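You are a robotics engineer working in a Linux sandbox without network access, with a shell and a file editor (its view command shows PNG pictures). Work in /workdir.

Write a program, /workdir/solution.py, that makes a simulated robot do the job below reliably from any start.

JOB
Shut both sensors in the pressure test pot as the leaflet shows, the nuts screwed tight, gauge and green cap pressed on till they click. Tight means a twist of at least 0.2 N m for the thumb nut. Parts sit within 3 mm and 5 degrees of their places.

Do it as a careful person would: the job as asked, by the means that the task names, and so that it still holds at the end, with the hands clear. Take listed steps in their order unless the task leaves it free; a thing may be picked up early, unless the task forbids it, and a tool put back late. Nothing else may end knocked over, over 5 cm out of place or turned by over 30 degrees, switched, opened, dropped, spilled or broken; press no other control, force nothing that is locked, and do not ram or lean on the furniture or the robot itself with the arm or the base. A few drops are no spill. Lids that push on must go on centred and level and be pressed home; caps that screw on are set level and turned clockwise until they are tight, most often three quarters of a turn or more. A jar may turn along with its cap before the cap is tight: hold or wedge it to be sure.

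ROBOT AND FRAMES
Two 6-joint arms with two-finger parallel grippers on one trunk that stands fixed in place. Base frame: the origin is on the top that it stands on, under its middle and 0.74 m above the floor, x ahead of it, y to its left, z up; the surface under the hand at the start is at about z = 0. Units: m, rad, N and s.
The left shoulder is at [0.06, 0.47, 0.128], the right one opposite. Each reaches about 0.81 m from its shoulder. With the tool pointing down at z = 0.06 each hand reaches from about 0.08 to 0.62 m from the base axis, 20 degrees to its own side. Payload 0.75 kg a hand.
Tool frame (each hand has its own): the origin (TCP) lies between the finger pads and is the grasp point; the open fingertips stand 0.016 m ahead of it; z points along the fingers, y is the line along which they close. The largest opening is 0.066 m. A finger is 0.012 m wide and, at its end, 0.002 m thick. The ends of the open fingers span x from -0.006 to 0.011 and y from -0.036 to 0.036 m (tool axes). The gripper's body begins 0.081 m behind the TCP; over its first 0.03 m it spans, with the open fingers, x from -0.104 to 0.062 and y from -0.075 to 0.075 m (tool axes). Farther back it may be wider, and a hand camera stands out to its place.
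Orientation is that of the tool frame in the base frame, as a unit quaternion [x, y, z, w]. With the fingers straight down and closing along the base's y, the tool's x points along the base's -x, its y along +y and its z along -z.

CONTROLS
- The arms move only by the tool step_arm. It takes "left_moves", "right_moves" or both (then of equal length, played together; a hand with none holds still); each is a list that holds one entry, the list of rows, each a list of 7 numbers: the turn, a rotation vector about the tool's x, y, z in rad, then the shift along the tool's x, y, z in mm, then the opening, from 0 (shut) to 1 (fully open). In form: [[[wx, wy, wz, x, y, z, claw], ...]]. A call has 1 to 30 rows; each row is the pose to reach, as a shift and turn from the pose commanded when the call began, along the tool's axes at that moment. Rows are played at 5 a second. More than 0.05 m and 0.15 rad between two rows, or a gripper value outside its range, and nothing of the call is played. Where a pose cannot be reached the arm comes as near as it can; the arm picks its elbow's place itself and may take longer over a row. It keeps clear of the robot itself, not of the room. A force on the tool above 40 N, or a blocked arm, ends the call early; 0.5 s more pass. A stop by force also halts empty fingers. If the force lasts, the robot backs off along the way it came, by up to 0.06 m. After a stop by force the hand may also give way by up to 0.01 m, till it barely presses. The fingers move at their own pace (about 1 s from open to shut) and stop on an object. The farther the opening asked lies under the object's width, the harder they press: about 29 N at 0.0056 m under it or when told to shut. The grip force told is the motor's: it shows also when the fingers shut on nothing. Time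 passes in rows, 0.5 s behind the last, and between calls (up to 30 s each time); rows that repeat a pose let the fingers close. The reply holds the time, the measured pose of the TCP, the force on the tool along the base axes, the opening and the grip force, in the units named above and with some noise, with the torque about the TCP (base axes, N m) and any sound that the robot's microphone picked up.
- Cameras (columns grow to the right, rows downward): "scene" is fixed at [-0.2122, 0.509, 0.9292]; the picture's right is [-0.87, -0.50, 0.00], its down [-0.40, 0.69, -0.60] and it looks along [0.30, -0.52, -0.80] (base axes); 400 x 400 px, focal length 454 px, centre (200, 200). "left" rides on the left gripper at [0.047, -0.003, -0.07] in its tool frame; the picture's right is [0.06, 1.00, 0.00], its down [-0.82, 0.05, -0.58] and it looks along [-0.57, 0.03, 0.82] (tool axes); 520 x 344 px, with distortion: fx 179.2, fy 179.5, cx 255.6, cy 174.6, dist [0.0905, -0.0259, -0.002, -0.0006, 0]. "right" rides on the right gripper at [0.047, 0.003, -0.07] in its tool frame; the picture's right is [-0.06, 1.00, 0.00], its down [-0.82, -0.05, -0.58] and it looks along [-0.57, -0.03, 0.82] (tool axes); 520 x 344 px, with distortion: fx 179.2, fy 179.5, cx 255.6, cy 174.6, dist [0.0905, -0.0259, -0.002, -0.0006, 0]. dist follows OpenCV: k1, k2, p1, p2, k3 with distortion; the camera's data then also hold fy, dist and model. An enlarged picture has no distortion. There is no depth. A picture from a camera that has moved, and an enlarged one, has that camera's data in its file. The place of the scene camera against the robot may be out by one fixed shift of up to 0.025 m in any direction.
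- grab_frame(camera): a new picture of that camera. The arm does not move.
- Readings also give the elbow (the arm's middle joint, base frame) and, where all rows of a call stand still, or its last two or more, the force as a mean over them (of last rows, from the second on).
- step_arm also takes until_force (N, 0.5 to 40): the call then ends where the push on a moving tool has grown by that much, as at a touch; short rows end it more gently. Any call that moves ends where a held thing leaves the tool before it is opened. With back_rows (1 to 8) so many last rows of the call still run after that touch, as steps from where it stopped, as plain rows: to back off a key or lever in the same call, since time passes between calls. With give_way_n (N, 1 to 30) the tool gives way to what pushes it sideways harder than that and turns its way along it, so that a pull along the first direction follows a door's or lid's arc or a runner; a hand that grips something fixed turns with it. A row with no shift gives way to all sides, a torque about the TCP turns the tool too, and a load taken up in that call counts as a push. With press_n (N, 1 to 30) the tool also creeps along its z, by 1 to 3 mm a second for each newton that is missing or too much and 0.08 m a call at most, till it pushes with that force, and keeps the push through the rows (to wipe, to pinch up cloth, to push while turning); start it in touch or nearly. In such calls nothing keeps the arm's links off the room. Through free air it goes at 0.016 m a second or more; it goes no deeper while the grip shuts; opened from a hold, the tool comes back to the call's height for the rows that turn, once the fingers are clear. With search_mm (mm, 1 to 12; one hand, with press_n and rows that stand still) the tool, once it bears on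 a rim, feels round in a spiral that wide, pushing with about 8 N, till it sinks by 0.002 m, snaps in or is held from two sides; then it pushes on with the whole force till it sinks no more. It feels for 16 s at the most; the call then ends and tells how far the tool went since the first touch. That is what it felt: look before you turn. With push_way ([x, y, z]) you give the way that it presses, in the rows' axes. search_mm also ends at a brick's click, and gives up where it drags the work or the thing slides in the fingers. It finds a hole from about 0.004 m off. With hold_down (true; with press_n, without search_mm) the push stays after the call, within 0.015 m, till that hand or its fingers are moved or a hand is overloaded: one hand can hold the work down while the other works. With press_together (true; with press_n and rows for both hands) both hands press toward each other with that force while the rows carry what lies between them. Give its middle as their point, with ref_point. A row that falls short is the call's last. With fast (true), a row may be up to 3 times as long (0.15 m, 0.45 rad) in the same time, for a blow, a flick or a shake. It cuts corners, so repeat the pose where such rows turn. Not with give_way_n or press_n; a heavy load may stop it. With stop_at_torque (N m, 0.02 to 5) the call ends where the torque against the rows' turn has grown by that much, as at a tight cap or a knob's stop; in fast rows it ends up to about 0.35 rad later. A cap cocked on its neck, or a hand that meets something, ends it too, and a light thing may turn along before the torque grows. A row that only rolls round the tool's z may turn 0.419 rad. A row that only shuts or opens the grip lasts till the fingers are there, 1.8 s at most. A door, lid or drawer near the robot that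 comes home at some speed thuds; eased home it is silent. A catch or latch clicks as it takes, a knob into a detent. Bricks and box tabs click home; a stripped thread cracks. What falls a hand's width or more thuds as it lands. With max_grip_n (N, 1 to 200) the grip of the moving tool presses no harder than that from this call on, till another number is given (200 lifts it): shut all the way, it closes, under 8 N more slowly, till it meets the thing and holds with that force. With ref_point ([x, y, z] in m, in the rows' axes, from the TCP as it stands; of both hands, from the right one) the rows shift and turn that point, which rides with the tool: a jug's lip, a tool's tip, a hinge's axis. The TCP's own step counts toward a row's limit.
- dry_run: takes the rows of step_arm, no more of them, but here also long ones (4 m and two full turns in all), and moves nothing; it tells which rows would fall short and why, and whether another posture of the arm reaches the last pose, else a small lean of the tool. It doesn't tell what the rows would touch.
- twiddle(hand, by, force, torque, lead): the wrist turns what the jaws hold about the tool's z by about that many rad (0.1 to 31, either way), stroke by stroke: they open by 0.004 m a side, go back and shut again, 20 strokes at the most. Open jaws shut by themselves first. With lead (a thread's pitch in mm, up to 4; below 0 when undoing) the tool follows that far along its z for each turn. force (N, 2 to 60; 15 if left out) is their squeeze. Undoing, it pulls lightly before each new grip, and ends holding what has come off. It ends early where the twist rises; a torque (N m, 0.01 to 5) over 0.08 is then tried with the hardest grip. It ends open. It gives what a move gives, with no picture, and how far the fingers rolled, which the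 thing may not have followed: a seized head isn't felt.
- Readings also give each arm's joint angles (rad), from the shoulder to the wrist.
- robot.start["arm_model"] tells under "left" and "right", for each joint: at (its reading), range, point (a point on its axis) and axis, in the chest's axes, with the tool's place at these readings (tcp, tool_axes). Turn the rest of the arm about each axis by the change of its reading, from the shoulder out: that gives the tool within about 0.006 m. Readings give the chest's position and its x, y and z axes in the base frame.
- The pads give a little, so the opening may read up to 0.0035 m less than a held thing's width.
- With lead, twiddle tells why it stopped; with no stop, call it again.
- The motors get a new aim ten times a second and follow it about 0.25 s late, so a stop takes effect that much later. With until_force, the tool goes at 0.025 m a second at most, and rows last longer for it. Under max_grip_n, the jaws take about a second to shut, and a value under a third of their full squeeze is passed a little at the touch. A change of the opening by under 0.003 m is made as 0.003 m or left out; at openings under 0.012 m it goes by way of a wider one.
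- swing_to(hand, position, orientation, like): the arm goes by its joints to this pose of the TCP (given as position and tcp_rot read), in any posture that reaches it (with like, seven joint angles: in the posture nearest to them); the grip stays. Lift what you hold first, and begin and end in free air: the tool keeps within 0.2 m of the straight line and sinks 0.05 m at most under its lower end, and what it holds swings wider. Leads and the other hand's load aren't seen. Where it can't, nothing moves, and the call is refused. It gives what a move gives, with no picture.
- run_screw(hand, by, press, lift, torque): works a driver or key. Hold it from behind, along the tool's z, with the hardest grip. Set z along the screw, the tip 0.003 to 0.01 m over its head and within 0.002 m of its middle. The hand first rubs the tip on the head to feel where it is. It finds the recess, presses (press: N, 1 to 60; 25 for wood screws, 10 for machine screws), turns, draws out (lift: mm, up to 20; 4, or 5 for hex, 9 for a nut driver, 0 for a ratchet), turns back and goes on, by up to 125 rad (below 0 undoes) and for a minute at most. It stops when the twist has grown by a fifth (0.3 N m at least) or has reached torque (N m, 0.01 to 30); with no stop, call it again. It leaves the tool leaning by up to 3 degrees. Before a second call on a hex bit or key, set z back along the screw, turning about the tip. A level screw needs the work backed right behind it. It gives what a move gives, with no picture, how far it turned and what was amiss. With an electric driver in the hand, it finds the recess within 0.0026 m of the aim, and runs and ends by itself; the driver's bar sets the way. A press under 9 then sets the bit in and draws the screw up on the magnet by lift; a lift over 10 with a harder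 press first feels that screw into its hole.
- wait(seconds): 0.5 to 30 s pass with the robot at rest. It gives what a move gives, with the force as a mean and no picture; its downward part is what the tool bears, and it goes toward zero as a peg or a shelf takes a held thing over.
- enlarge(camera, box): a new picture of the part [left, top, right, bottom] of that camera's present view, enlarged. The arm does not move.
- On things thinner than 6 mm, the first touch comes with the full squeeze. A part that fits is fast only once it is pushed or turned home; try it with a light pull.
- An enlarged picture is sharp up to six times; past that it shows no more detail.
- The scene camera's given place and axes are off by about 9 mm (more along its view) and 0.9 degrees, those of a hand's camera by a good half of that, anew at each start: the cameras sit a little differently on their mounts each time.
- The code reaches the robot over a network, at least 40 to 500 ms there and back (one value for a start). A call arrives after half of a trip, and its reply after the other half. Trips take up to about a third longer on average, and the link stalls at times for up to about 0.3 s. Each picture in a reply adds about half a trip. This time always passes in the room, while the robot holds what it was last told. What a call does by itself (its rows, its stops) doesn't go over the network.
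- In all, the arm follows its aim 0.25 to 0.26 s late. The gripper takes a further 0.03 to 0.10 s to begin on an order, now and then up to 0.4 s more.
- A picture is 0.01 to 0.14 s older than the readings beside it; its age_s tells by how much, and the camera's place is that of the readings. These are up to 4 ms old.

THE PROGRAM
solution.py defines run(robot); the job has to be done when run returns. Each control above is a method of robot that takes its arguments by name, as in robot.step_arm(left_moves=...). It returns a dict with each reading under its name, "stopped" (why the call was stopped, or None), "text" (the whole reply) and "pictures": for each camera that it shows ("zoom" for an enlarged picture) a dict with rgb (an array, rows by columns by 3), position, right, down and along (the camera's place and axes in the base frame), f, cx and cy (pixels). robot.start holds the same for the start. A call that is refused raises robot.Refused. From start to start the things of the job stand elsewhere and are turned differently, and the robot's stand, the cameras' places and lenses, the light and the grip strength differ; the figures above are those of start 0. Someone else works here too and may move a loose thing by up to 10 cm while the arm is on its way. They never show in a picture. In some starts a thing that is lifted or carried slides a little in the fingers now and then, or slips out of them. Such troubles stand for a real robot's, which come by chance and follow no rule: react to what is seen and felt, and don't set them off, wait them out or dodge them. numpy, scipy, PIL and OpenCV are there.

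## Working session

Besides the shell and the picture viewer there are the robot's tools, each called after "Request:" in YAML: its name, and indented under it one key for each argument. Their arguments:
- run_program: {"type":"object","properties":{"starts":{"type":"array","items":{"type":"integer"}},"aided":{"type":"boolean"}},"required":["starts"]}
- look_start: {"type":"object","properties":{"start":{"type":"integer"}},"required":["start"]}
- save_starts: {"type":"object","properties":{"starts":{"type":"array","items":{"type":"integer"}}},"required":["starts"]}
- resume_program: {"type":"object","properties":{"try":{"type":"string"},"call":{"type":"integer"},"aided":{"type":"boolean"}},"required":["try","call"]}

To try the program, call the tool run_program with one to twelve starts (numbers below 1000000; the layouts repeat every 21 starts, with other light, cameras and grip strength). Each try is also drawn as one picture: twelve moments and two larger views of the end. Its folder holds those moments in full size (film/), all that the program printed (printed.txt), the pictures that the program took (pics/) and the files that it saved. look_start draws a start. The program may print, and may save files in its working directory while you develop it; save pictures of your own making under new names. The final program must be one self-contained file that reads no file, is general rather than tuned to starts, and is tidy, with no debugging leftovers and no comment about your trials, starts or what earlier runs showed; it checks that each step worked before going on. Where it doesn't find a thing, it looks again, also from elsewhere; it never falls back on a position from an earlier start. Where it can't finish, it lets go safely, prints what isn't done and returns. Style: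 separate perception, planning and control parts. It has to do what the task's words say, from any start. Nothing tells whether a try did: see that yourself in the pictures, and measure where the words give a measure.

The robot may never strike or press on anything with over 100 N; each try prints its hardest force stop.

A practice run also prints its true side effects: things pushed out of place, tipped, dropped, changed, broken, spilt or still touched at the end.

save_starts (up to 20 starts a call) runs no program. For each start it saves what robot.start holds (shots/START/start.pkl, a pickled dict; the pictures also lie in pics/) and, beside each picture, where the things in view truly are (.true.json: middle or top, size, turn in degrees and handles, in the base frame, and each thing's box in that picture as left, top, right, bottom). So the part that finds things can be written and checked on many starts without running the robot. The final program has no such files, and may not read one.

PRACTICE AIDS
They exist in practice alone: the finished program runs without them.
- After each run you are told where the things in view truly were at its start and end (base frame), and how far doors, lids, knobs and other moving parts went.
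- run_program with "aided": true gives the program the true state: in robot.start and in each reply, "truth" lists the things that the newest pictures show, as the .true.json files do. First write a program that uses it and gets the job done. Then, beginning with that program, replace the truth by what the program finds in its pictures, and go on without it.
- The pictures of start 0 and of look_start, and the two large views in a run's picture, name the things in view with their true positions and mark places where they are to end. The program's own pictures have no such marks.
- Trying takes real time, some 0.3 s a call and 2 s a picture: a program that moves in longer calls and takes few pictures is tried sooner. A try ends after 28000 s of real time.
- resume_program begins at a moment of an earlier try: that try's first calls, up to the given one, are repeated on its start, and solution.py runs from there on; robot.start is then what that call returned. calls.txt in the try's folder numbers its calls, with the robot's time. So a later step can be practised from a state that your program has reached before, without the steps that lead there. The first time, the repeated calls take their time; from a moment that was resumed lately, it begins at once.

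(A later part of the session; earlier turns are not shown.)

```bash
cd /workdir && cat src/d_finder.py
```

```text
# ======================================================================
# Perception: finding parts on the table by their colour and footprint.
# ======================================================================

# Each colour's range against the table: lightness, red against green, blue against green.
COLOURS = {
    'table': ((-0.5, -0.035, -0.05), (0.4, 0.04, 0.04)),
    'grey': ((-0.65, -0.09, 0.055), (1, 0.02, 0.25)),
    'white': ((0.02, -0.09, 0.055), (1, 0.02, 0.25)),
    'black': ((-3, -0.12, -0.1), (-0.62, 0.13, 0.28)),
    'red': ((-2, 0.5, -0.25), (0.5, 2, 0.3)),
    'blue': ((-2, -2, 0.35), (0.6, -0.25, 2)),
    'green': ((-2, -2, -2), (0.4, -0.25, -0.1)),
    'yellow': ((-2, -0.05, -2), (0.8, 0.4, -0.3)),
    'glass': ((-0.8, -0.33, 0.0), (0.3, -0.055, 0.17)),
    'wood': ((-1.1, 0.08, -0.3), (0.3, 0.27, 0.0)),
    'sheen': ((-0.65, -0.12, 0.1), (-0.33, 0.03, 0.3)),
    'pitch': ((-3, -0.2, -0.2), (-1.2, 0.25, 0.3)),
}


class Hue:
    """The colours that some skins may show; `sure` is how much it tells against such a skin if none shows."""

    def __init__(self, skins, colours, sure=1.0):
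        self.skins, self.colours, self.sure = skins, colours, sure

    def covers(self, skin_numbers, *more):
        return np.isin(skin_numbers, [SKIN_NUMBER[skin] for skin in (*self.skins, *more)])


HUES = [Hue(['black'], ['black', 'sheen', 'pitch']), Hue(['white', 'steel', 'steel top'], ['grey'], 0.3),
        Hue(['yellow', 'yellow top', 'brass'], ['yellow']), Hue(['glass'], ['glass'], 0.4),
        *[Hue([colour], [colour]) for colour in ('red', 'blue', 'green')]]


def hues_of(shape):
    return [hue for hue in HUES if any(solid.skin in hue.skins for solid in shape.solids)]


class Footprint:
    """How a part looks from above: a patch of colour at a height, with none of it beyond `margin`.

    `size` is a ring's two radii, or a rectangle's two sides if it has `yaws`. Its
    `marks` are spots of a skin that tell how it is turned. It is sought up to `slant` from straight down."""

    CELL = 2.5

    def __init__(self, colour, height, size, margin, yaws=0, marks=None, slant=50):
        self.colour, self.height, self.marks, self.slant = colour, height, marks, slant
        self.yaws = np.arange(max(yaws, 1)) * np.pi / max(yaws, 1)
        extent = int(((np.hypot(*size) / 2 if yaws else size[1]) + margin + 12) / self.CELL)
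        x, y = np.meshgrid(*[np.arange(-extent, extent + 1) * self.CELL] * 2)
        self.stencils = []
        for yaw in self.yaws:
            if yaws:
                beyond = np.maximum(np.abs(x * np.cos(yaw) + y * np.sin(yaw)) - size[0] / 2,
                                    np.abs(y * np.cos(yaw) - x * np.sin(yaw)) - size[1] / 2)
            else:
                beyond = np.maximum(np.hypot(x, y) - size[1], size[0] - np.hypot(x, y))
            masks = beyond <= 0, (beyond > margin) & (beyond < margin + 9)
            self.stencils.append([(mask / mask.sum()).astype(np.float32) for mask in masks])


FOOTPRINTS = {
    'base': Footprint('grey', 14, (-1, 72), 5, marks=('brass', [INLET + 20 * UP])),
    'lid': Footprint('blue', 13, (16, 71), 5, marks=('hole', [rod + 13.2 * UP for rod in RODS])),
    'barrel': Footprint('glass', 45, (38, 54), 26),
    'upper seal': Footprint('red', 6, (45.5, 54), 4),
    'lower seal': Footprint('black', 12, (45.5, 52.5), 4),
    'cradle': Footprint('yellow', 14, (74, 42), 6, yaws=18),
    'gauge': Footprint('white', 48, (-1, 21), 3, slant=42),
    'sensor': Footprint('black', 27, (62, 12), 6, yaws=18, slant=35),
    'nut': Footprint('yellow', 10, (4, 12), 6, slant=42),
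    'cap': Footprint('green', 9, (-1, 6), 6, slant=42),
}
FEET = {'lower seal': 9.0, 'gauge': 5.0, 'sensor': 4.0}
STOCK = ['base', 'lid', 'upper seal', 'lower seal', 'cradle', 'barrel', 'gauge', 'sensor 1', 'sensor 2',
         'nut 1', 'nut 2', 'nut 3', 'cap']


class Overlook:
    """What a picture shows of the table. Unless it is a whole one, the table's tone has to be given."""

    RANGE = 420.0
    COARSE = 4

    def __init__(self, belief, view, table=None):
        self.view, self.camera = view, belief.where(view.frame)
        self.height = self.camera[2, 3]
        tone = view.tone[::self.COARSE, ::self.COARSE]
        rows, columns = np.indices(tone.shape[:2])
        rays = view.rays(np.c_[columns.ravel(), rows.ravel()] * float(self.COARSE))
        depth, skins, _ = cast(belief.blockers(), self.camera, rays)
        rays = rays @ self.camera[:3, :3].T
        ground = self.camera[:3, 3] - rays * self.height / np.minimum(rays[:, 2:], -1e-3)
        near = np.isinf(depth) & (np.abs(ground[:, :2] - (180, 0)) < (200, 420)).all(axis=1)
        self.table, self.skins = table, skins.reshape(rows.shape)
        if table is None:
            self.table = np.median(tone.reshape(-1, 3)[near if near.sum() > 200 else np.isinf(depth)], axis=0)
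        tops = np.where(np.isinf(depth), 0, self.height + rays[:, 2] * np.minimum(depth, 1e4))
        tops = cv2.dilate(tops.reshape(rows.shape).astype(np.float32), np.ones((3, 3)))
        self.tops = cv2.resize(tops, tuple(view.size), interpolation=cv2.INTER_NEAREST)

    def mask(self, *colours):
        tone = self.view.tone - self.table
        return np.any([np.all((tone > low) & (tone < high), axis=2) for low, high in map(COLOURS.get, colours)], axis=0)

    def stray(self, hue):
        """Where the picture has this hue though nothing known accounts for it."""
        known = cv2.dilate(hue.covers(self.skins, 'robot', 'paper').astype(np.uint8), np.ones((2, 2)))
        known = cv2.resize(known, tuple(self.view.size), interpolation=cv2.INTER_NEAREST)
        return self.mask(*hue.colours) & (known == 0)

    def leads(self, shape):
        """The points at which stray patches of a shape's colours, and of about its size, are seen."""
        stray = np.any([self.stray(hue) for hue in hues_of(shape)], axis=0).astype(np.uint8)
        count, labels, stats, middles = cv2.connectedComponentsWithStats(
            cv2.morphologyEx(stray, cv2.MORPH_OPEN, np.ones((2, 2))))
        rays = self.view.rays(middles) @ self.camera[:3, :3].T
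        for label in range(1, count):
            area = stats[label, cv2.CC_STAT_AREA]
            if area >= 12 and rays[label, 2] < -0.3:
                height = np.median(self.tops[labels == label]) + min(shape.high - shape.low) / 2
                depth = (height - self.height) / rays[label, 2]
                point = self.camera[:3, 3] + depth * rays[label]
                if 0.12 < area * (depth / self.view.f / shape.radius) ** 2 < 5 and self.is_steep(point, 55):
                    yield point

    def read(self, image, points):
        """The image at these points, and whether nothing known hides them."""
        local = apply(inverse(self.camera), points)
        pixels = self.view.pixels(local)
        shown = (local[..., 2] > 20) & self.view.holds(pixels, 1) & (sample(self.tops, pixels) <= points[..., 2] + 1)
        return sample(image.astype(np.float32), pixels) * shown, shown.astype(np.float32)

    def is_steep(self, points, slant):
        """Whether these points are seen within `slant` degrees of straight down."""
        return np.linalg.norm(points[..., :2] - self.camera[:2, 3], axis=-1) < np.tan(slant * DEG) * self.height

    def candidates(self, footprint, foot):
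        """The poses at which the picture best matches a footprint, with their scores."""
        steps = np.arange(-self.RANGE, self.RANGE, footprint.CELL)
        x, y = np.meshgrid(steps, steps)
        points = np.dstack([x + self.camera[0, 3], y + self.camera[1, 3], np.full_like(x, footprint.height)])
        coloured, shown = self.read(self.mask(footprint.colour), points)
        ground = self.read(self.mask('table', 'wood') if foot else self.mask('table'), points)[0]
        scores = []
        for patch, border in footprint.stencils:
            inside, seen, outside, bare, rim = (
                cv2.filter2D(image, -1, stencil, borderType=cv2.BORDER_CONSTANT) for image, stencil in
                ((coloured, patch), (shown, patch), (coloured, border), (ground, border), (shown, border)))
            scores.append((inside / np.maximum(seen, 0.7) - outside / np.maximum(rim, 0.3))
                          * (rim > 0.4) * (bare > 0.45 * rim))
        best = np.max(scores, axis=0) * self.is_steep(points, footprint.slant)
        peaks = np.argwhere((best > 0.35) & (best == cv2.dilate(best, np.ones((9, 9)))))
        found = [(best[i, j], pose((*points[i, j, :2], foot))
                  @ turn(z=footprint.yaws[np.argmax([score[i, j] for score in scores])])) for i, j in peaks]
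        return sorted(found, key=lambda candidate: -candidate[0])[:5]

    def turned_to_marks(self, T, skin, spots):
        """The pose turned so that the spots fall where the picture shows that skin best, or None."""
        poses = [T @ turn(z=angle) for angle in np.radians(np.arange(0, 360, 1.5))]
        strength = (self.view.tone - self.table) @ SKIN_WEIGHTS[SKIN_NUMBER[skin], :3]
        pixels = self.view.pixels(np.array([apply(inverse(self.camera) @ turned, spots) for turned in poses]))
        shown = self.view.holds(pixels) & (sample(self.tops, pixels) <= 1)
        values = sample(cv2.GaussianBlur(strength, (0, 0), 0.8), pixels)
        if shown.mean() < 0.4:
            return None
        scores = ((values - np.median(values[shown])) * shown).sum(axis=1) / len(spots)
        return poses[np.argmax(scores)] if scores.max() > 0.2 else None

    def leaflet_votes(self, poses):
        """How well the leaflet's white face, with table around it, fits each of these poses."""
        face = [(x, -97 + 131 * up, 265 * up) for x in np.linspace(-195, 195, 7) for up in (0.05, 0.3, 0.6, 0.9)]
        around = [(x, -115, 0) for x in np.linspace(-195, 195, 7)]
        around += [(x, -97 + 131 * up, 265 * up) for x in (-228, 228) for up in (0.05, 0.2, 0.4, 0.6)]
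        points = np.einsum('nij,kj->nki', poses[:, :3, :3], face + around) + poses[:, None, :3, 3]
        white, table, free = self.mask('grey'), self.mask('table'), self.tops < 1
        images = (1.5 * white - 1.5 * table - 0.5) * free, (1.2 * table - 0.8 * white) * free
        return np.concatenate([self.read(images[0], some[:, :len(face)])[0].sum(axis=1)
                               + self.read(images[1], some[:, len(face):])[0].sum(axis=1)
                               for some in np.array_split(points, len(points) // 20000 + 1)])


class Silhouettes:
    """Compares a shape, turned any way, with the stray colours that some pictures show near a point."""

    def __init__(self, overlooks, shape, centre, slack):
        self.overlooks, self.shape, self.centre = overlooks, shape, centre
        cell = max(shape.radius, slack) / 12
        half, reach = int(1.5 * shape.radius / cell), int(slack / cell)
        self.offsets = np.mgrid[(slice(-reach, reach + 1),) * 3].reshape(3, 2 * reach + 1, -1).T * cell
        margin = 2 * reach + 1
        steps = np.arange(-half - margin, half + margin + 1) * cell
        plane = centre + np.dstack([*np.meshgrid(steps, steps), np.zeros((len(steps), len(steps)))])
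        self.rays, self.spots, self.evidence = [], [], []
        for overlook in overlooks:
            sight = unit(overlook.camera[:3, 3] - centre)
            local = apply(inverse(overlook.camera), plane[margin:-margin, margin:-margin])
            self.rays.append(local / local[..., 2:])
            self.spots.append((self.offsets - self.offsets[..., 2:] * sight / sight[2])[..., :2] / cell + half + margin)
            weight = sight[2] * (cell / shape.radius) ** 2 / len(overlooks)
            signs = {hue: overlook.stray(hue) - hue.sure * ~overlook.mask(*hue.colours) for hue in hues_of(shape)}
            blur = 0.4 * cell * overlook.view.f / local[..., 2].mean()
            self.evidence.append({hue: weight * overlook.read(cv2.GaussianBlur(sign, (0, 0), blur), plane)[0]
                                  for hue, sign in signs.items()})

    def match(self, attitude):
        """The best score for the shape turned this way, and its pose: rather low, but not below the table."""
        T = pose(self.centre) @ attitude @ pose(-self.shape.middle)
        heights = apply(T, self.shape.points)[:, 2].min() + self.offsets[..., 2]
        scores = 0.02 * np.minimum(heights + 4, 0) - 0.0005 * (heights - heights.min())
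        for overlook, rays, spots, evidence in zip(self.overlooks, self.rays, self.spots, self.evidence):
            skins = cast([(T, self.shape)], overlook.camera, rays.reshape(-1, 3))[1].reshape(rays.shape[:2])
            for hue, image in evidence.items():
                stencil = hue.covers(skins).astype(np.float32)
                scores = scores + sample(cv2.filter2D(image.astype(np.float32), -1, stencil), spots)
        return scores.max(), pose(self.offsets.reshape(-1, 3)[np.argmax(scores)]) @ T

    def ranked(self, attitudes):
        return sorted(map(self.match, attitudes), key=lambda match: -match[0])


def attitudes_of(name, count):
    """The ways in which a part may lie, with `count` of them to half a turn."""
    steepest = count if kind_of(name) in ('nut', 'cap', 'gauge', 'cradle') else count // 2
    rolls = range(count if kind_of(name) in ('sensor', 'cradle') else 1)
    return [turn(z=way) @ turn(x=tilt) @ turn(z=roll * np.pi / count)
            for tilt in np.arange(steepest + 1) * np.pi / count for roll in rolls
            for way in np.linspace(0, 2 * np.pi, max(1, round(2 * count * np.sin(tilt))), endpoint=False)]


class Finder:
    """Enters parts into the belief when they are first seen, and drops those that other views deny."""

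    VAGUE = 12.0

    def __init__(self, belief, eyes):
        self.belief, self.eyes = belief, eyes
        self.votes, self.tables = {}, {}
        self.first_doubts = belief.cov.copy()

    def missing(self, names=STOCK):
        return [name for name in names if name not in self.belief.parts or self.votes[name] < 2]

    def distrust(self, name):
        """From now on the part counts as missing until it is seen again."""
        self.votes[name] = min(self.votes.get(name, 0), 1)
        self.eyes.denied.discard(name)

    def fit_in_turn(self, view, names, near=False):
        """Fits these parts one after the other. Gives how well the picture bears them out, and the fits."""
        support, fits = 0.0, []
        for name in names:
            fit = Fit(self.belief, view, name, near=near)
            if self.eyes.good(fit):
                fit.accept()
            support += min(fit.count, 60) * (fit.share - 0.3 if self.eyes.good(fit) else min(0.0, fit.share - 0.3))
            fits.append(fit)
        return support, fits

    def fit_known(self, view):
        """Fits all known parts. While the camera's place is in doubt the first fit may mislead the others,
        so each part is tried first and the best whole is kept, if there is a good one."""
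        belief = self.belief
        known = [name for name in STOCK if name in belief.parts]
        firsts = [name for name in known if belief.doubt(view.frame, name)[3:].max() > self.VAGUE]
        if len(firsts) < 2:
            return self.fit_in_turn(view, known)[1]
        mean, cov = belief.mean, belief.cov
        outcomes = [(5.0, [], mean, cov)]
        for first in firsts:
            belief.mean, belief.cov = mean, cov.copy()
            if self.eyes.good(Fit(belief, view, first)):
                support, fits = self.fit_in_turn(view, sorted(known, key=lambda name: name != first))
                outcomes.append((support, fits, belief.mean, belief.cov))
        _, fits, belief.mean, belief.cov = max(outcomes, key=lambda outcome: outcome[0])
        return fits

    def take_stock(self, view, names=STOCK):
        """Checks the parts that are known against a whole picture, and seeks those that are not."""
        belief, overlook = self.belief, Overlook(self.belief, view)
        for fit in self.fit_known(view):
            plain = fit.count >= 20 and overlook.is_steep(belief.where(fit.name)[:3, 3], 45)
            if self.eyes.good(fit):
                self.votes[fit.name] += 1
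            elif plain and fit.share < 0.3 and fit.name in names:
                self.votes[fit.name] -= 1
                if self.votes[fit.name] <= 0:
                    del belief.parts[fit.name]
        overlook = Overlook(belief, view)
        self.tables[view.camera] = overlook.table
        for name in names:
            if name not in belief.parts and (kind_of(name) != 'sensor' or 'holder' in belief.parts):
                if self.seek(overlook, name):
                    self.votes[name] = 1
                    overlook = Overlook(belief, view)
        if 'gauge' in belief.parts and 'holder' not in belief.parts:
            self.seek_holder(overlook)

    def review(self, views):
        """Goes through the pictures again from the present estimate, as large first corrections leave errors.
        Gives the least share of the parts in plain sight that one camera's pictures bear out."""
        belief, mean, share = self.belief, dict(self.belief.mean), 0.0
        for near in (True, False, True):
            belief.cov = np.pad(self.first_doubts, (0, len(belief.cov) - len(self.first_doubts)))
            belief.mean = belief.mean if near else mean
            for name in belief.parts:
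                T, foot = belief.where(name), FEET.get(kind_of(name), 0.0)
                upright = pose((*T[:2, 3], foot if T[2, 3] > foot - 6 else 0.0)) @ turn(z=bearing(T[:3, 0]))
                belief.put(name, upright, spread((0.2, 0.2, 3), (10, 10, 0.4)))
            verdicts, names = {}, sorted(belief.parts, key=lambda name: -self.votes[name])
            for view in self.recalled(views):
                fits = self.fit_in_turn(view, names, near=True)[1] if near else self.fit_known(view)
                verdicts.setdefault(view.camera, []).extend(self.eyes.good(fit) for fit in fits if fit.count >= 25)
            share = min((np.mean(verdict) for verdict in verdicts.values() if verdict), default=0.0)
            if near and share > 0.7:
                break
        return share

    def recalled(self, views):
        """These pictures, each with the arms believed to stand as they did then."""
        belief = self.belief
        joints, openings = dict(belief.joints), belief.openings
        for view in views + [None]:
            for hand in HANDS:
                belief.move_joints(hand, (view.joints if view else joints)[hand])
            belief.openings = dict(view.openings) if view else openings
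            if view:
                yield view

    def seek(self, overlook, name):
        belief, footprint = self.belief, FOOTPRINTS[kind_of(name)]
        for _, T in overlook.candidates(footprint, FEET.get(kind_of(name), 0.0)):
            if self.try_at(overlook, name, T, footprint) and self.has_room(name):
                return self.eyes.confirm(overlook.view, name) or not belief.parts.pop(name)
            belief.parts.pop(name, None)
        return False

    def has_room(self, name):
        """Whether the part is apart from the robot and from the other parts."""
        belief, T = self.belief, self.belief.where(name)
        others = [other for other in belief.parts if other not in (name, 'holder', 'leaflet')]
        bodies = MAST + [belief.limbs(hand, belief.joints[hand])[0] for hand in HANDS]
        bodies += [(belief.where(other), belief.parts[other]) for other in others]
        return all(gap_between(T, belief.parts[name], *body, 1.0) > -2 for body in bodies)

    def try_at(self, overlook, name, T, footprint):
        """Enters the part at about T if its outline is there."""
        belief, view = self.belief, overlook.view
        doubt = spread((0.2, 0.2, 5), (30, 30, 4 if T[2, 3] else 0.4))
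        for slack in (5.0, 2.0):
            belief.put(name, T, doubt)
            cov = belief.cov.copy()
            belief.tie(view.frame, name, slack)
            fit = Fit(belief, view, name)
            T = T @ step_pose(fit.step * (0, 0, 1, 1, 1, 0))
            belief.cov = cov
            if footprint.marks and slack > 2:
                T = overlook.turned_to_marks(T, *footprint.marks)
            if T is None or fit.count < 12:
                return False
        if not self.eyes.good(fit) or (footprint.marks and fit.marked < 0.4):
            return False
        belief.put(name, T, doubt)
        belief.tie(view.frame, name, 2.0)
        return True

    def leads(self, view, name):
        """The points at which a whole picture may show a part that is missing, the likeliest first."""
        belief, shape = self.belief, SHAPES[kind_of(name)]
        self.take_stock(view, [name])
        matches = [(0.3, belief.where(name))] if belief.parts.pop(name, None) else []
        overlook = Overlook(belief, view)
        matches += [Silhouettes([overlook], shape, point, 0.6 * shape.radius).ranked(attitudes_of(name, 4))[0]
                    for point in overlook.leads(shape)]
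        return [apply(T, shape.middle) for score, T in sorted(matches, key=lambda match: -match[0]) if score > 0.13]

    def identify(self, name, views, point):
        """Enters a part in whatever pose these close pictures of a point show it; tells whether they do."""
        belief, shape = self.belief, SHAPES[kind_of(name)]
        overlooks = [Overlook(belief, view, self.tables[view.camera]) for view in self.recalled(views)]
        for count, slack in ((4, 15 + 0.6 * shape.radius), (8, 0.5 * shape.radius)):
            matches = Silhouettes(overlooks, shape, point, slack).ranked(attitudes_of(name, count))
            point = apply(matches[0][1], shape.middle)
        poses = []
        for score, T in matches:
            if score > 0.75 * matches[0][0] and all(length(T[:3, :3] - other[:3, :3]) > 0.8 for other in poses):
                poses.append(T)
        mean, cov, outcomes = dict(belief.mean), belief.cov, []
        for T in poses[:8]:
            for first, doubt in enumerate((9, 7, 5, 3)):
                belief.mean, belief.cov = dict(mean), cov.copy()
                belief.put(name, T, doubt * spread(1, shape.radius / 80))
                order = views[first % len(views):] + views[:first % len(views)]
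                fits = [self.fit_in_turn(view, [name])[1][0] for view in self.recalled(order)]
                T = belief.where(name)
            support = sum(fit.count * (fit.share - 0.45) for fit in fits)
            outcomes.append((support, sum(map(self.eyes.good, fits)), belief.mean, belief.cov))
        self.debug = matches, poses, outcomes
        _, good, belief.mean, belief.cov = max(outcomes, key=lambda outcome: outcome[0], default=(0, 0, mean, cov))
        self.votes[name] = good
        if good < 2:
            belief.parts.pop(name, None)
        return good >= 2

    def seek_holder(self, overlook):
        """Enters the wooden holder and the sensors, which stand in it beside the gauge."""
        belief = self.belief
        backs = [(x - 46, y, 29) for x in (-57, -47, -15, -5) for y in (-17, 17)]
        T = overlook.turned_to_marks(belief.where('gauge'), 'black', backs)
        if T is None or not overlook.is_steep(T[:3, 3], 42):
            return
        places = {'holder': shift(-46, 0, -5), 'sensor 1': shift(-77, 17, -1), 'sensor 2': shift(-77, -17, -1)}
        for name, place in places.items():
            belief.put(name, inverse(belief.where('gauge')) @ T @ place, spread((0.2, 0.2, 3), (1.5, 3, 1)), 'gauge')
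            belief.attach(name, None)
        found = all(self.eyes.confirm(overlook.view, name) for name in ('sensor 1', 'sensor 2'))
        for name in places:
            self.votes[name] = 1
            if not found:
                del belief.parts[name]

    def place_leaflet(self, views):
        """Enters the leaflet where these pictures agree that it is; the last one shows it best."""
        grid = itertools.product(np.arange(-330, 640, 25), np.arange(-300, 301, 25), np.radians(np.arange(-40, 41, 10)))
        steps = np.array([(x, y, yaw + np.copysign(np.pi / 2, 150 - x)) for x, y, yaw in grid if abs(x - 150) > 220])
        overlooks = [Overlook(self.belief, view) for view in self.recalled(views)]
        for _ in range(2):
            poses = np.array([shift(x, y) @ turn(z=yaw) for x, y, yaw in steps])
            votes = sum(overlook.leaflet_votes(poses) for overlook in overlooks)
            steps = steps[np.argmax(votes)] + list(itertools.product(
                np.arange(-24, 25, 6), np.arange(-40, 41, 10), np.radians(np.arange(-10, 11, 2))))
        if votes.max() > 15:
            self.belief.put('leaflet', poses[np.argmax(votes)], spread((0.3, 0.3, 3), (25, 8, 1)))
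            self.eyes.confirm(views[-1], 'leaflet')
```

```bash
cd /workdir && ls shots | tr '\n' ' '; (time python3 sim.py 0 3 8 12) 2>&1 | tail -20
```

```text
0 1 10 11 12 13 14 15 16 17 18 19 2 3 4 5 53 6 7 8 9 0 lol:l/10/0.0+5.6 cre:l/3/0.0+4.8 se1:r/0/0.0+0.9 se2:r/0/0.0+2.1 bal:l/15/0.0+0.1 upl:l/0/0.4+0.0 lid:r/0/0.0+0.0 nu1:r/15/0.0+0.0 [4.9] nu2:r/30/0.1+0.0 [5.4] nu3:r/0/0.0+0.0 [5.4] gae:r/0/0.0+0.2 cap:r/25/0.2+2.8
3 drag 15 right lol:l/10/0.0+5.6 cradle:NONE/relay ('left', array([ 29., 313.]))/7.7s se1:r/0/0.0+1.1 se2:r/0/0.0+2.1 bal:l/0/0.0+0.4 upl:l/0/0.4+0.0 lid:r/0/0.0+0.2 nu1:r/22/0.9+0.0 [4.2] nu2:r/22/0.0+0.0 [5.4] nu3:r/0/0.0+0.0 [5.4] gae:r/15/0.0+0.0 cap:r/25/0.2+2.8
8 lol:r/10/0.0+5.6 cre:r/3/0.9+4.8 se1:l/0/0.0+0.9 se2:l/0/0.0+2.1 bal:r/0/0.0+0.0 upl:r/0/0.4+0.0 lid:l/0/0.0+0.1 nu1:l/0/0.0+0.1 [3.9] nu2:l/15/0.0+0.0 [5.4] [5.4] gae:l/0/0.0+0.4 cap:l/30/0.0+0.0
12 lol:r/10/0.0+5.6 cre:r/3/2.0+4.8 se1:l/0/0.0+0.9 se2:l/0/0.0+2.1 bal:r/0/0.0+0.0 upl:r/0/0.4+0.0 lid:l/0/0.0+0.1 nu1:l/43/3.3+0.4 [3.9] nu2:l/30/0.5+0.0 [5.4] nu3:l/0/0.0+0.0 [5.4] gae:l/15/0.0+0.0 cap:l/30/0.0+1.0

real	1m15.854s
user	1m14.556s
sys	0m0.135s
```

```bash
cd /workdir && cat src/c_perception.py
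```

```text
# ======================================================================
# Perception: one joint estimate of the parts' poses and of the arms' and
# cameras' own errors, corrected by fitting outlines to pictures.
# ======================================================================

def spread(rotation, position):
    """Six standard deviations from degrees and mm, each given as one number or three."""
    return np.r_[np.ones(3) * rotation * DEG, np.ones(3) * position]


def sliding(T, turned, shifted, unevenness=0.0):
    """The spread of a part that has slid on the table. If it does not stand level, it may have moved any way."""
    if tilt_of(T) > 4 * DEG:
        return spread(turned, 0.7 * shifted)
    return spread((unevenness / 2, unevenness / 2, turned), (shifted, shifted, unevenness))


def read_pose(reading, hand):
    return pose(np.array(reading[hand + '_position']) * 1000,
                Rotation.from_quat(reading[hand + '_tcp_rot']).as_matrix())


def picture_pose(picture):
    axes = np.c_[picture['right'], picture['down'], picture['along']]
    return pose(np.array(picture['position']) * 1000, Rotation.from_matrix(axes).as_matrix())


class Belief:
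    """A Kalman filter over a tree of frames: hands, cameras and parts."""

    JOINT_DOUBT = np.r_[np.full(6, 3.0 * DEG), np.array([0.0, 0.5, 0.5, 0.3, 0.5, 0.0]) * DEG + 1e-6]
    SLACK = spread(0.1, 0.4)
    MOUNT_DOUBT = {'scene': spread(1.0, 15), 'left': spread(0.7, 6), 'right': spread(0.7, 6)}

    def __init__(self, start):
        self.mean, self.slots, self.parents, self.cov = {}, {}, {}, np.zeros((0, 0))
        self.chains, self.joints, self.mounts, self.openings = {}, {}, {}, {}
        self.parts, self.clutter, self.cache = {}, [], {}
        chest = pose(np.array(start['chest position']) * 1000,
                     Rotation.from_matrix(np.array(start['chest axes']).T).as_matrix())
        for hand in HANDS:
            self.chains[hand] = Chain(start['arm_model'][hand], chest)
            self.enter(hand, np.eye(4), self.SLACK)
            self.joints[hand] = self.chains[hand].home
        self.sense(start)
        for camera in self.MOUNT_DOUBT:
            carrier = self.chains[camera].forward(self.joints[camera])[0] if camera in HANDS else np.eye(4)
            self.mounts[camera] = inverse(carrier) @ picture_pose(start['pictures'][camera])
        self.forget()

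    def forget(self):
        """Drops all that has been learnt from pictures."""
        self.parts.clear()
        for hand in HANDS:
            self.enter(hand + ' joints', np.zeros(12), self.JOINT_DOUBT)
            self.enter(hand, np.eye(4), self.SLACK)
        for camera, doubt in self.MOUNT_DOUBT.items():
            self.enter(camera + ' camera', self.mounts[camera], doubt, camera if camera in HANDS else None)

    def enter(self, name, mean, doubt, parent=None):
        """Sets a frame anew, independent of all else."""
        if name not in self.slots:
            self.slots[name] = slice(len(self.cov), len(self.cov) + len(doubt))
            self.cov = np.pad(self.cov, (0, len(doubt)))
        slot = self.slots[name]
        self.cov[slot, :] = self.cov[:, slot] = 0
        self.cov[slot, slot] = np.diag(doubt ** 2)
        self.mean[name], self.parents[name] = mean, parent

    def put(self, name, T, doubt, parent=None):
        self.enter(name, T, doubt, parent)
        self.parts[name] = SHAPES[kind_of(name)]

    def loosen(self, name, doubt):
        slot = self.slots[name]
        self.cov[slot, slot] += np.diag(doubt ** 2)

    def attach(self, name, parent):
        """From now on the part moves with another frame; it stays where it is."""
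        self.mean[name], rows = self.relative(parent, name)
        self.parents[name] = parent
        slot = self.slots[name]
        self.cov[slot, :] = rows @ self.cov
        self.cov[:, slot] = self.cov @ rows.T

    def sense(self, reading):
        """Takes in the arms' readings."""
        for hand in HANDS:
            q = np.array(reading[hand + '_joint angles'])[Chain.JOINTS]
            T, J, _ = self.chains[hand].forward(q)
            weights = np.r_[np.full(3, 1 / 6e-4), np.full(3, 1 / 0.04)]
            miss = step_of(inverse(T) @ read_pose(reading, hand))
            rows = np.vstack([J * weights[:, None], np.eye(6) / 4e-4])
            self.move_joints(hand, q + np.linalg.lstsq(rows, np.r_[miss * weights, np.zeros(6)], rcond=None)[0])
            self.openings[hand] = reading[hand + '_gripper_width'] * 1000

    def move_joints(self, hand, q):
        """What the arm's error had beyond its model fades as the arm moves on."""
        kept = np.exp(-length(q - self.joints[hand]) / 0.5)
        slot = self.slots[hand]
        self.joints[hand] = q
        self.mean[hand] = step_pose(kept * step_of(self.mean[hand]))
        self.cov[slot, :] *= kept
        self.cov[:, slot] *= kept
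        self.cov[slot, slot] += np.diag((1 - kept ** 2) * self.SLACK ** 2)

    def arm(self, hand, q):
        """The tool's true pose at the readings q, its Jacobian by the arm's errors, and the joints' places."""
        errors = self.mean[hand + ' joints']
        key = q.tobytes() + errors.tobytes()
        if self.cache.get(hand, (None,))[0] != key:
            T, J, _ = self.chains[hand].forward(q)
            levers = -T[2, :3] @ J[3:] / 400
            T, J, pivots = self.chains[hand].forward(q + errors[:6] + errors[6:] * levers)
            self.cache[hand] = key, (T, np.c_[J, J * levers], pivots)
        return self.cache[hand][1]

    def joints_for(self, hand, T, near=None):
        """The readings at which the tool is truly at T, or None."""
        chain = self.chains[hand]
        q = chain.solve(T) if near is None else near
        for _ in range(3):
            if q is not None:
                q = chain.refine(chain.forward(q)[0] @ inverse(self.tool_at(hand, q)) @ T, q)
        return q

    def tool_at(self, hand, q):
        return self.arm(hand, q)[0] @ self.mean[hand]

    def where(self, name):
        if name in HANDS:
            return self.tool_at(name, self.joints[name])
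        return np.eye(4) if name is None else self.where(self.parents[name]) @ self.mean[name]

    def jacobian(self, name):
        """How the frame steps, in its own axes, with each entry of the state."""
        J = np.zeros((6, len(self.cov)))
        if name is not None:
            if name in HANDS:
                J[:, self.slots[name + ' joints']] = self.arm(name, self.joints[name])[1]
            else:
                J = self.jacobian(self.parents[name])
            J = adjoint(inverse(self.mean[name])) @ J
            J[:, self.slots[name]] += np.eye(6)
        return J

    def between(self, base, name):
        return inverse(self.where(base)) @ self.where(name)

    def relative(self, base, name):
        T = self.between(base, name)
        return T, self.jacobian(name) - adjoint(inverse(T)) @ self.jacobian(base)

    def doubt(self, base, name):
        """The standard deviations of one frame against another."""
        J = self.relative(base, name)[1]
        return np.sqrt(np.diag(J @ self.cov @ J.T))

    def corrected(self, mean, change):
        self.mean = {name: value + change[self.slots[name]] if value.ndim == 1
                     else value @ step_pose(change[self.slots[name]]) for name, value in mean.items()}

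    def learn(self, J, miss, doubt):
        """Takes in that J times the state's error is `miss`, give or take `doubt`."""
        gain = self.cov @ J.T @ np.linalg.inv(J @ self.cov @ J.T + np.diag(doubt ** 2))
        self.corrected(self.mean, gain @ miss)
        self.cov -= gain @ J @ self.cov
        self.cov = (self.cov + self.cov.T) / 2

    def tie(self, camera, name, doubt):
        """Takes in that the part is within `doubt` of the line of sight on which it is believed to be."""
        T, J = self.relative(camera, name)
        across = np.linalg.svd((T[:3, :3].T @ T[:3, 3])[None])[2][1:]
        self.learn(across @ J[3:], np.zeros(2), np.full(2, doubt))

    def limbs(self, hand, q):
        """Poses and shapes of an arm, without its gripper."""
        pivots = self.arm(hand, q)[2]
        shoulder, elbow, wrist = pivots[[1, 2, 4]]
        return [link(shoulder * (1, 1, 0), shoulder + 35 * UP, 62), link(shoulder, elbow, 48), link(elbow, wrist, 36)]

    def arm_bodies(self, hand, q=None):
        q = self.joints[hand] if q is None else q
        return [(self.tool_at(hand, q), shape) for shape in gripper(round(self.openings[hand]))] + self.limbs(hand, q)

    def carried_by(self, frame):
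        return [name for name in self.parts if self.parents[name] == frame]

    def blockers(self):
        """Poses and shapes of all that may hide a part from a camera."""
        bodies = [(self.where(name), shape) for name, shape in self.parts.items()] + MAST
        return bodies + [body for hand in HANDS for body in self.arm_bodies(hand)]


class View:
    """An undistorted picture, made ready for finding edges."""

    def __init__(self, belief, camera, picture):
        self.camera, self.frame = camera, camera + ' camera'
        self.f, self.centre = picture['f'], np.array([picture['cx'], picture['cy']]) - 0.5
        self.size = np.array(picture['rgb'].shape[1::-1])
        self.colour = cv2.GaussianBlur(picture['rgb'].astype(np.float32), (0, 0), 0.7)
        logs = np.log(self.colour + 12)
        self.tone = np.dstack([logs.mean(axis=2), logs[..., 0] - logs[..., 1], logs[..., 2] - logs[..., 1]])
        if camera in HANDS:
            tool = picture_pose(picture) @ inverse(belief.mounts[camera])
            q = belief.chains[camera].refine(tool, belief.joints[camera])
            belief.move_joints(camera, belief.joints[camera] if q is None else q)
        self.joints, self.openings = dict(belief.joints), dict(belief.openings)

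    def flatten_shadows(self):
        """Leaves no edges within what is dark."""
        level = cv2.threshold((self.tone[..., 0] * 40).astype(np.uint8), 0, 1, cv2.THRESH_OTSU)[0] / 40
        self.tone[..., 0] = np.maximum(self.tone[..., 0], level - 0.1)

    def pixels(self, points):
        return points[..., :2] / np.maximum(points[..., 2:], 1e-3) * self.f + self.centre

    def rays(self, pixels):
        return np.c_[(pixels - self.centre) / self.f, np.ones(len(pixels))]

    def holds(self, pixels, border=3):
        return np.all((pixels > border) & (pixels < self.size - 1 - border), axis=-1)


def sample(image, pixels):
    pixels = pixels.astype(np.float32)
    return cv2.remap(image, pixels[..., 0], pixels[..., 1], cv2.INTER_LINEAR, borderMode=cv2.BORDER_REPLICATE)


def cast(bodies, camera, rays):
    """For each ray of the camera: the depth, the skin and the solid that it meets first."""
    depth, skin, met = np.full(len(rays), np.inf), np.zeros(len(rays), int), np.zeros(len(rays), np.int64)
    directions = unit(rays)
    for T, shape in bodies:
        A = inverse(T) @ camera
        eye, middle = A[:3, 3], A[:3, :3].T @ (shape.middle - A[:3, 3])
        ahead = np.maximum(directions @ middle, 0)
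        near = np.nonzero(middle @ middle - ahead ** 2 < shape.radius ** 2)[0]
        if not len(near):
            continue
        local = rays[near] @ A[:3, :3].T
        for solid in shape.solids:
            with np.errstate(divide='ignore', invalid='ignore'):
                t, on_top = solid.hit(eye, local)
            first = t < depth[near]
            which = near[first]
            depth[which], met[which] = t[first], id(solid)
            skin[which] = np.where(on_top[first], SKIN_NUMBER[solid.top], SKIN_NUMBER[solid.skin])
    return depth, skin, met


class Outline:
    """The points of a shape at which the view should show an edge, and the contrast due there."""

    SPACING = 6.0

    def __init__(self, view, camera, T, shape, bodies):
        self.view = view
        A = inverse(camera) @ T
        eye = inverse(A)[:3, 3]
        spacing = self.SPACING * max(length(eye - shape.middle), 60) / view.f
        edges = [solid.edges(eye, min(spacing, shape.radius / 6)) for solid in shape.solids]
        owners = np.concatenate([np.full(len(e[0]), id(solid), np.int64) for e, solid in zip(edges, shape.solids)])
        self.points, self.tangents = (np.vstack(column) for column in zip(*edges))
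        self.marks = np.concatenate([np.full(len(e[0]), solid.aside) for e, solid in zip(edges, shape.solids)])
        self.weights = np.zeros((len(self.points), 4))
        self.project(A)
        owners = owners[self.keep((self.local[:, 2] > 15) & view.holds(self.pixels))]
        count = len(owners)
        sides = np.vstack([self.pixels - 0.25 * self.normals, self.pixels + 0.25 * self.normals])
        depth, skin, met = (column.reshape(2, count) for column in cast(bodies, camera, view.rays(sides)))
        before, after = SKIN_WEIGHTS[skin]
        self.weights = np.c_[after[:, :3] - before[:, :3], np.maximum(before[:, 3], after[:, 3])]
        own = met == owners
        self.outward = own[0] * 1.0 - own[1]
        stepped = (skin[0] != skin[1]) | ((np.minimum(depth, 1e6).max(axis=0) > self.local[:, 2] + 8)
                                          & (self.weights[:, 3] > 0.5))
        kept = own.any(axis=0) & stepped & (depth.min(axis=0) > self.local[:, 2] - 3.2) & self.weights.any(axis=1)
        self.outward = self.outward[self.keep(kept)]

    def __len__(self):
        return len(self.points)

    def keep(self, which):
        for name in ('points', 'tangents', 'marks', 'weights', 'local', 'pixels', 'normals'):
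            setattr(self, name, getattr(self, name)[which])
        return which

    def project(self, A):
        """Sees the points with the shape at A in the camera's frame."""
        self.A, self.local = A, apply(A, self.points)
        self.pixels = self.view.pixels(self.local)
        along = unit(self.view.pixels(apply(A, self.points + 0.01 * self.tangents)) - self.pixels)
        self.normals = np.c_[-along[:, 1], along[:, 0]]

    def slopes(self, directions):
        """How far the pixels move along these directions with a step of the shape."""
        z = self.local[:, 2:]
        g = np.c_[directions, -(directions * self.local[:, :2]).sum(axis=1, keepdims=True) / z] * self.view.f / z
        g = g @ self.A[:3, :3]
        return np.c_[np.cross(self.points, g), g]

    def contrast(self, steps):
        return np.einsum('ntc,nc->nt', steps, self.weights[:, :3]) + np.abs(steps[..., 0]) * self.weights[:, 3:]

    def best_shift(self, cov, flows):
        """The likeliest mean shift in the picture that the covariance allows; each point flows its own way."""
        reach = 3.5 * np.sqrt(np.diag(cov)) + 1
        pitch = max(1.0, reach.max() / 20)
        shifts = np.stack(np.meshgrid(*[np.arange(-r, r + pitch, pitch) for r in reach]), axis=-1).reshape(-1, 2)
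        tone = cv2.GaussianBlur(self.view.tone, (0, 0), 0.7 * pitch)
        pixels, across = self.pixels[:, None] + shifts @ flows.transpose(0, 2, 1), 1.2 * pitch * self.normals[:, None]
        votes = np.clip(self.contrast(sample(tone, pixels + across) - sample(tone, pixels - across)), -0.1, 0.3)
        unlikely = np.einsum('ni,ij,nj->n', shifts, np.linalg.inv(cov + np.eye(2)), shifts)
        return shifts[np.argmax(votes.mean(axis=0) - 0.002 * unlikely)]

    def offsets(self, reach):
        """How far along its normal each point has its edge, and that edge's contrast if it has one."""
        t = np.arange(-np.ceil(reach) - 1.5, np.ceil(reach) + 1.6, 0.5)
        line = self.pixels[:, None] + t[:, None] * self.normals[:, None]
        along = (self.normals[:, ::-1] * (1, -1))[:, None]
        tone, colour = (sum(sample(image, line + k * along) for k in (-1, 0, 1)) / 3
                        for image in (self.view.tone, self.view.colour))
        t, rows = t[2:-2], np.arange(len(self))
        contrast = self.contrast(tone[:, 4:] - tone[:, :-4])
        slope = np.linalg.norm(colour[:, 3:-1] - colour[:, 1:-3], axis=2)
        rough = np.argmax(contrast * np.exp(-0.5 * (t / reach) ** 2), axis=1)
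        peak = np.clip(np.argmax(slope * (np.abs(np.arange(len(t)) - rough[:, None]) <= 2), axis=1), 1, len(t) - 2)
        a, b, c = (slope[rows, peak + k] for k in (-1, 0, 1))
        offsets = t[peak] + 0.25 * np.clip((a - c) / np.minimum(a - 2 * b + c, -1e-6), -2, 2)
        return offsets, contrast[rows, rough] * ((contrast[rows, rough] > 0.06) & (b > 1.5) & (b >= a) & (b >= c))


class Fit:
    """Fits a shape to a view, searching as far as it may be off unless it is known to be `near`.

    The belief changes only with accept()."""

    FLOOR = np.diag(spread(0.08, 0.08) ** 2)

    def __init__(self, belief, view, name, shape=None, near=False, start=np.zeros(6)):
        self.belief, self.view, self.name, self.near = belief, view, name, near
        self.shape = shape or belief.parts[name]
        self.count, self.share, self.marks, self.marked, self.surprise, self.strength = 0, 0.0, 0, 0.0, 0.0, 0.0
        self.mean = belief.mean
        J = belief.relative(view.frame, name)[1]
        self.prior = J @ belief.cov @ J.T + np.diag(spread(1e-3, 1e-3) ** 2)
        self.gain = belief.cov @ J.T @ np.linalg.inv(self.prior)
        self.take(start)
        self.run()
        belief.mean = self.mean

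    def or_better(self):
        """The strongest of this fit and of those that begin at the corners of its doubt."""
        sizes, axes = np.linalg.eigh(self.prior[3:, 3:])
        corners = {tuple(np.where(sizes > 1, signs, 0)) for signs in itertools.product((-1.2, 1.2), repeat=3)}
        gain = self.prior[:, 3:] @ axes / np.sqrt(sizes)
        starts = [gain @ corner for corner in sorted(corners)]
        if self.marks and self.prior[2, 2] > (2 * DEG) ** 2:
            starts += [side * self.prior[2] / np.sqrt(self.prior[2, 2]) for side in (-1.2, 1.2)]
        fits = [Fit(self.belief, self.view, self.name, self.shape, start=start) for start in starts]
        return max([self] + fits, key=Fit.merit)

    def merit(self):
        return (self.strength + 0.03 * self.marked) * (self.count >= 12) - 0.001 * self.surprise

    def trace(self):
        belief = self.belief
        T = belief.where(self.name)
        bodies = belief.blockers() if self.name in belief.parts else [(T, self.shape)]
        return Outline(self.view, belief.where(self.view.frame), T, self.shape, bodies)

    def take(self, step):
        self.step = step
        self.belief.corrected(self.mean, self.gain @ step)
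        return self.belief.between(self.view.frame, self.name)

    def run(self):
        outline = self.trace()
        if len(outline) < 8:
            return
        flows = np.stack([outline.slopes(np.tile(axis, (len(outline), 1))) for axis in np.eye(2)], axis=1)
        flow = flows.mean(axis=0)
        cov, rest = flow @ self.prior @ flow.T, self.prior
        if np.trace(cov) > 1.5 and not self.near:
            gain = self.prior @ flow.T @ np.linalg.inv(cov + np.eye(2) * max(0.5, np.trace(cov) / 400))
            self.take(self.step + gain @ outline.best_shift(cov, flows @ gain))
            rest = self.prior - gain @ flow @ self.prior
            outline = self.trace()
        if len(outline) < 8:
            return
        G = outline.slopes(outline.normals)
        reach = np.clip(2.5 * np.sqrt(np.einsum('ni,ij,nj->n', G, rest, G).mean()), 3, 4 if self.near else 16)
        least = max(2.0, 2.5 * self.swell(outline))
        while reach > least:
            outline.project(self.take(self.improve(outline, reach)))
            reach *= 0.65
        outline = self.trace()
        self.count = len(outline)
        if self.count < 8:
            return
        for _ in range(2):
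            outline.project(self.take(self.improve(outline, least)))
        self.outline = outline
        self.share, self.marks = float(np.mean(self.agreeing)), outline.marks.sum()
        self.marked = (self.agreeing & outline.marks).sum() / max(self.marks, 12)
        self.surprise = float(self.softened()[0] @ np.linalg.solve(self.prior, self.softened()[0]))

    def swell(self, outline):
        """By how many pixels edges may look larger or smaller than life."""
        return np.hypot(0.15, self.shape.roughness * self.view.f / outline.local[:, 2].mean())

    def improve(self, outline, reach):
        """One robust least-squares step. The seventh unknown is how much larger than life edges look."""
        offsets, contrast = outline.offsets(reach)
        found = contrast > 0
        G = np.c_[outline.slopes(outline.normals), outline.outward]
        target = offsets + G[:, :6] @ self.step
        swell = self.swell(outline)
        prior = np.pad(np.linalg.inv(self.prior), (0, 1))
        x, scale = np.r_[self.step, 0.0], reach / 2.5
        for _ in range(6):
            weights = found / (1 + ((target - G @ x) / scale) ** 2) ** 2 / (0.75 * scale) ** 2
            H, b = G.T @ (G * weights[:, None]), G.T @ (weights * target)
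            H[6, 6] += 1 / swell ** 2
            x = np.linalg.solve(H + prior, b)
        self.information = H[:6, :6] - np.outer(H[:6, 6], H[6, :6]) / H[6, 6]
        self.pull = b[:6] - H[:6, 6] * b[6] / H[6, 6]
        self.agreeing = found & (np.abs(target - G @ x) < max(0.8, 3 * swell))
        self.strength = float(np.mean(np.minimum(contrast, 0.4) * self.agreeing))
        return x[:6]

    def softened(self):
        """The step and its covariance, allowing for a model that is not quite exact."""
        soften = np.linalg.inv(np.eye(6) + self.information @ self.FLOOR)
        cov = np.linalg.inv(np.linalg.inv(self.prior) + soften @ self.information)
        return cov @ soften @ self.pull, cov

    def accept(self):
        step, cov = self.softened()
        self.take(step)
        belief = self.belief
        belief.cov -= self.gain @ (self.prior - cov) @ self.gain.T
        belief.cov = (belief.cov + belief.cov.T) / 2


class Eyes:
    """Takes pictures and keeps the belief true to them."""

    SHARES = {'base': 0.4, 'gauge': 0.35, 'holder': 0.4, 'sensor': 0.4, 'leaflet': 0.4, 'nut': 0.45, 'cap': 0.4}

    def __init__(self, robot, belief):
        self.robot, self.belief = robot, belief
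        self.lenses = robot.start['pictures']
        self.denied = set()

    def box(self, camera, points):
        """The part of the camera's picture that shows these points."""
        lens = self.lenses[camera]
        size = np.array(lens['rgb'].shape[1::-1], float)
        local = apply(inverse(self.belief.where(camera + ' camera')), points)
        xy = local[:, :2] / np.maximum(local[:, 2:], 10)
        k1, k2 = lens.get('dist', (0, 0))[:2]
        r2 = np.minimum((xy ** 2).sum(axis=1, keepdims=True), 2.0)
        pixels = np.clip(xy * (1 + k1 * r2 + k2 * r2 ** 2) * lens['f'] + (lens['cx'], lens['cy']), 0, size)
        low, high = pixels.min(axis=0), pixels.max(axis=0)
        half = size / 2 * np.clip(((high - low + 16) / size).max(), 1 / 5, 1)
        middle = np.clip((low + high) / 2, half, size - half)
        return np.round(np.r_[middle - half, middle + half]).astype(int).tolist()

    def view(self, camera, points=None):
        """A picture of these points, or of all that the camera sees."""
        box = [0, 0, *self.lenses[camera]['rgb'].shape[1::-1]] if points is None else self.box(camera, points)
        return View(self.belief, camera, self.robot.enlarge(camera=camera, box=box)['pictures']['zoom'])

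    def good(self, fit):
        """Whether enough of the outline is there, and enough of the marks that tell how the part is turned."""
        return (fit.count >= 12 and fit.share >= self.SHARES.get(kind_of(fit.name), 0.55) and fit.surprise < 30
                and (fit.marks < 40 or fit.marked > 0.28))

    def judge(self, fit):
        """Whether a fit shows its part; if so, that is learnt from."""
        good = self.good(fit)
        if good:
            fit.accept()
            self.denied.discard(fit.name)
        elif fit.count >= 25 and fit.share < 0.15:
            self.denied.add(fit.name)
        return good

    def confirm(self, view, name, near=False):
        return self.judge(Fit(self.belief, view, name, near=near))

    def follow(self, view, name, doubt):
        """As confirm, but the part may have moved or turned by `doubt`, if the view shows enough of it to tell."""
        fit = Fit(self.belief, view, name)
        twisted = name == 'lid' and fit.marks >= 8 and fit.marked < 0.25
        if self.good(fit) and not twisted or fit.count < (80 if name == 'base' else 0):
            return self.judge(fit)
        cov = self.belief.cov.copy()
        self.belief.loosen(name, doubt)
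        moved = Fit(self.belief, view, name)
        moved = moved.or_better() if moved.count >= 12 else moved
        if self.good(moved) and (not self.good(fit) or moved.marked > 0.5):
            return self.judge(moved)
        self.belief.cov = cov
        return self.judge(fit)

    def look(self, camera, *names):
        """Takes a picture of these parts and tells which parts it shows."""
        belief = self.belief
        view = self.view(camera, np.vstack([apply(belief.where(name), belief.parts[name].points) for name in names]))
        seen = set()
        for name in sorted(belief.parts, key=lambda name: name not in names):
            if name not in names:
                found = name != 'leaflet' and self.confirm(view, name)
            else:
                doubt = spread(5, 4) if belief.parents[name] else sliding(belief.where(name), 6, 6)
                found = self.follow(view, name, doubt)
            if found:
                seen.add(name)
        return seen

    def measure_fingers(self, hand):
        """Learns how the camera sits on the hand from where it sees the fingers."""
        opening = self.belief.openings[hand]
        shape = Shape(finger(1, opening), finger(-1, opening))
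        view = self.view(hand, apply(self.belief.where(hand), shape.points[shape.points[:, 2] > -20]))
        view.flatten_shadows()
        for _ in range(2):
            fit = Fit(self.belief, view, hand, shape).or_better()
            if fit.share > 0.5:
                fit.accept()
```

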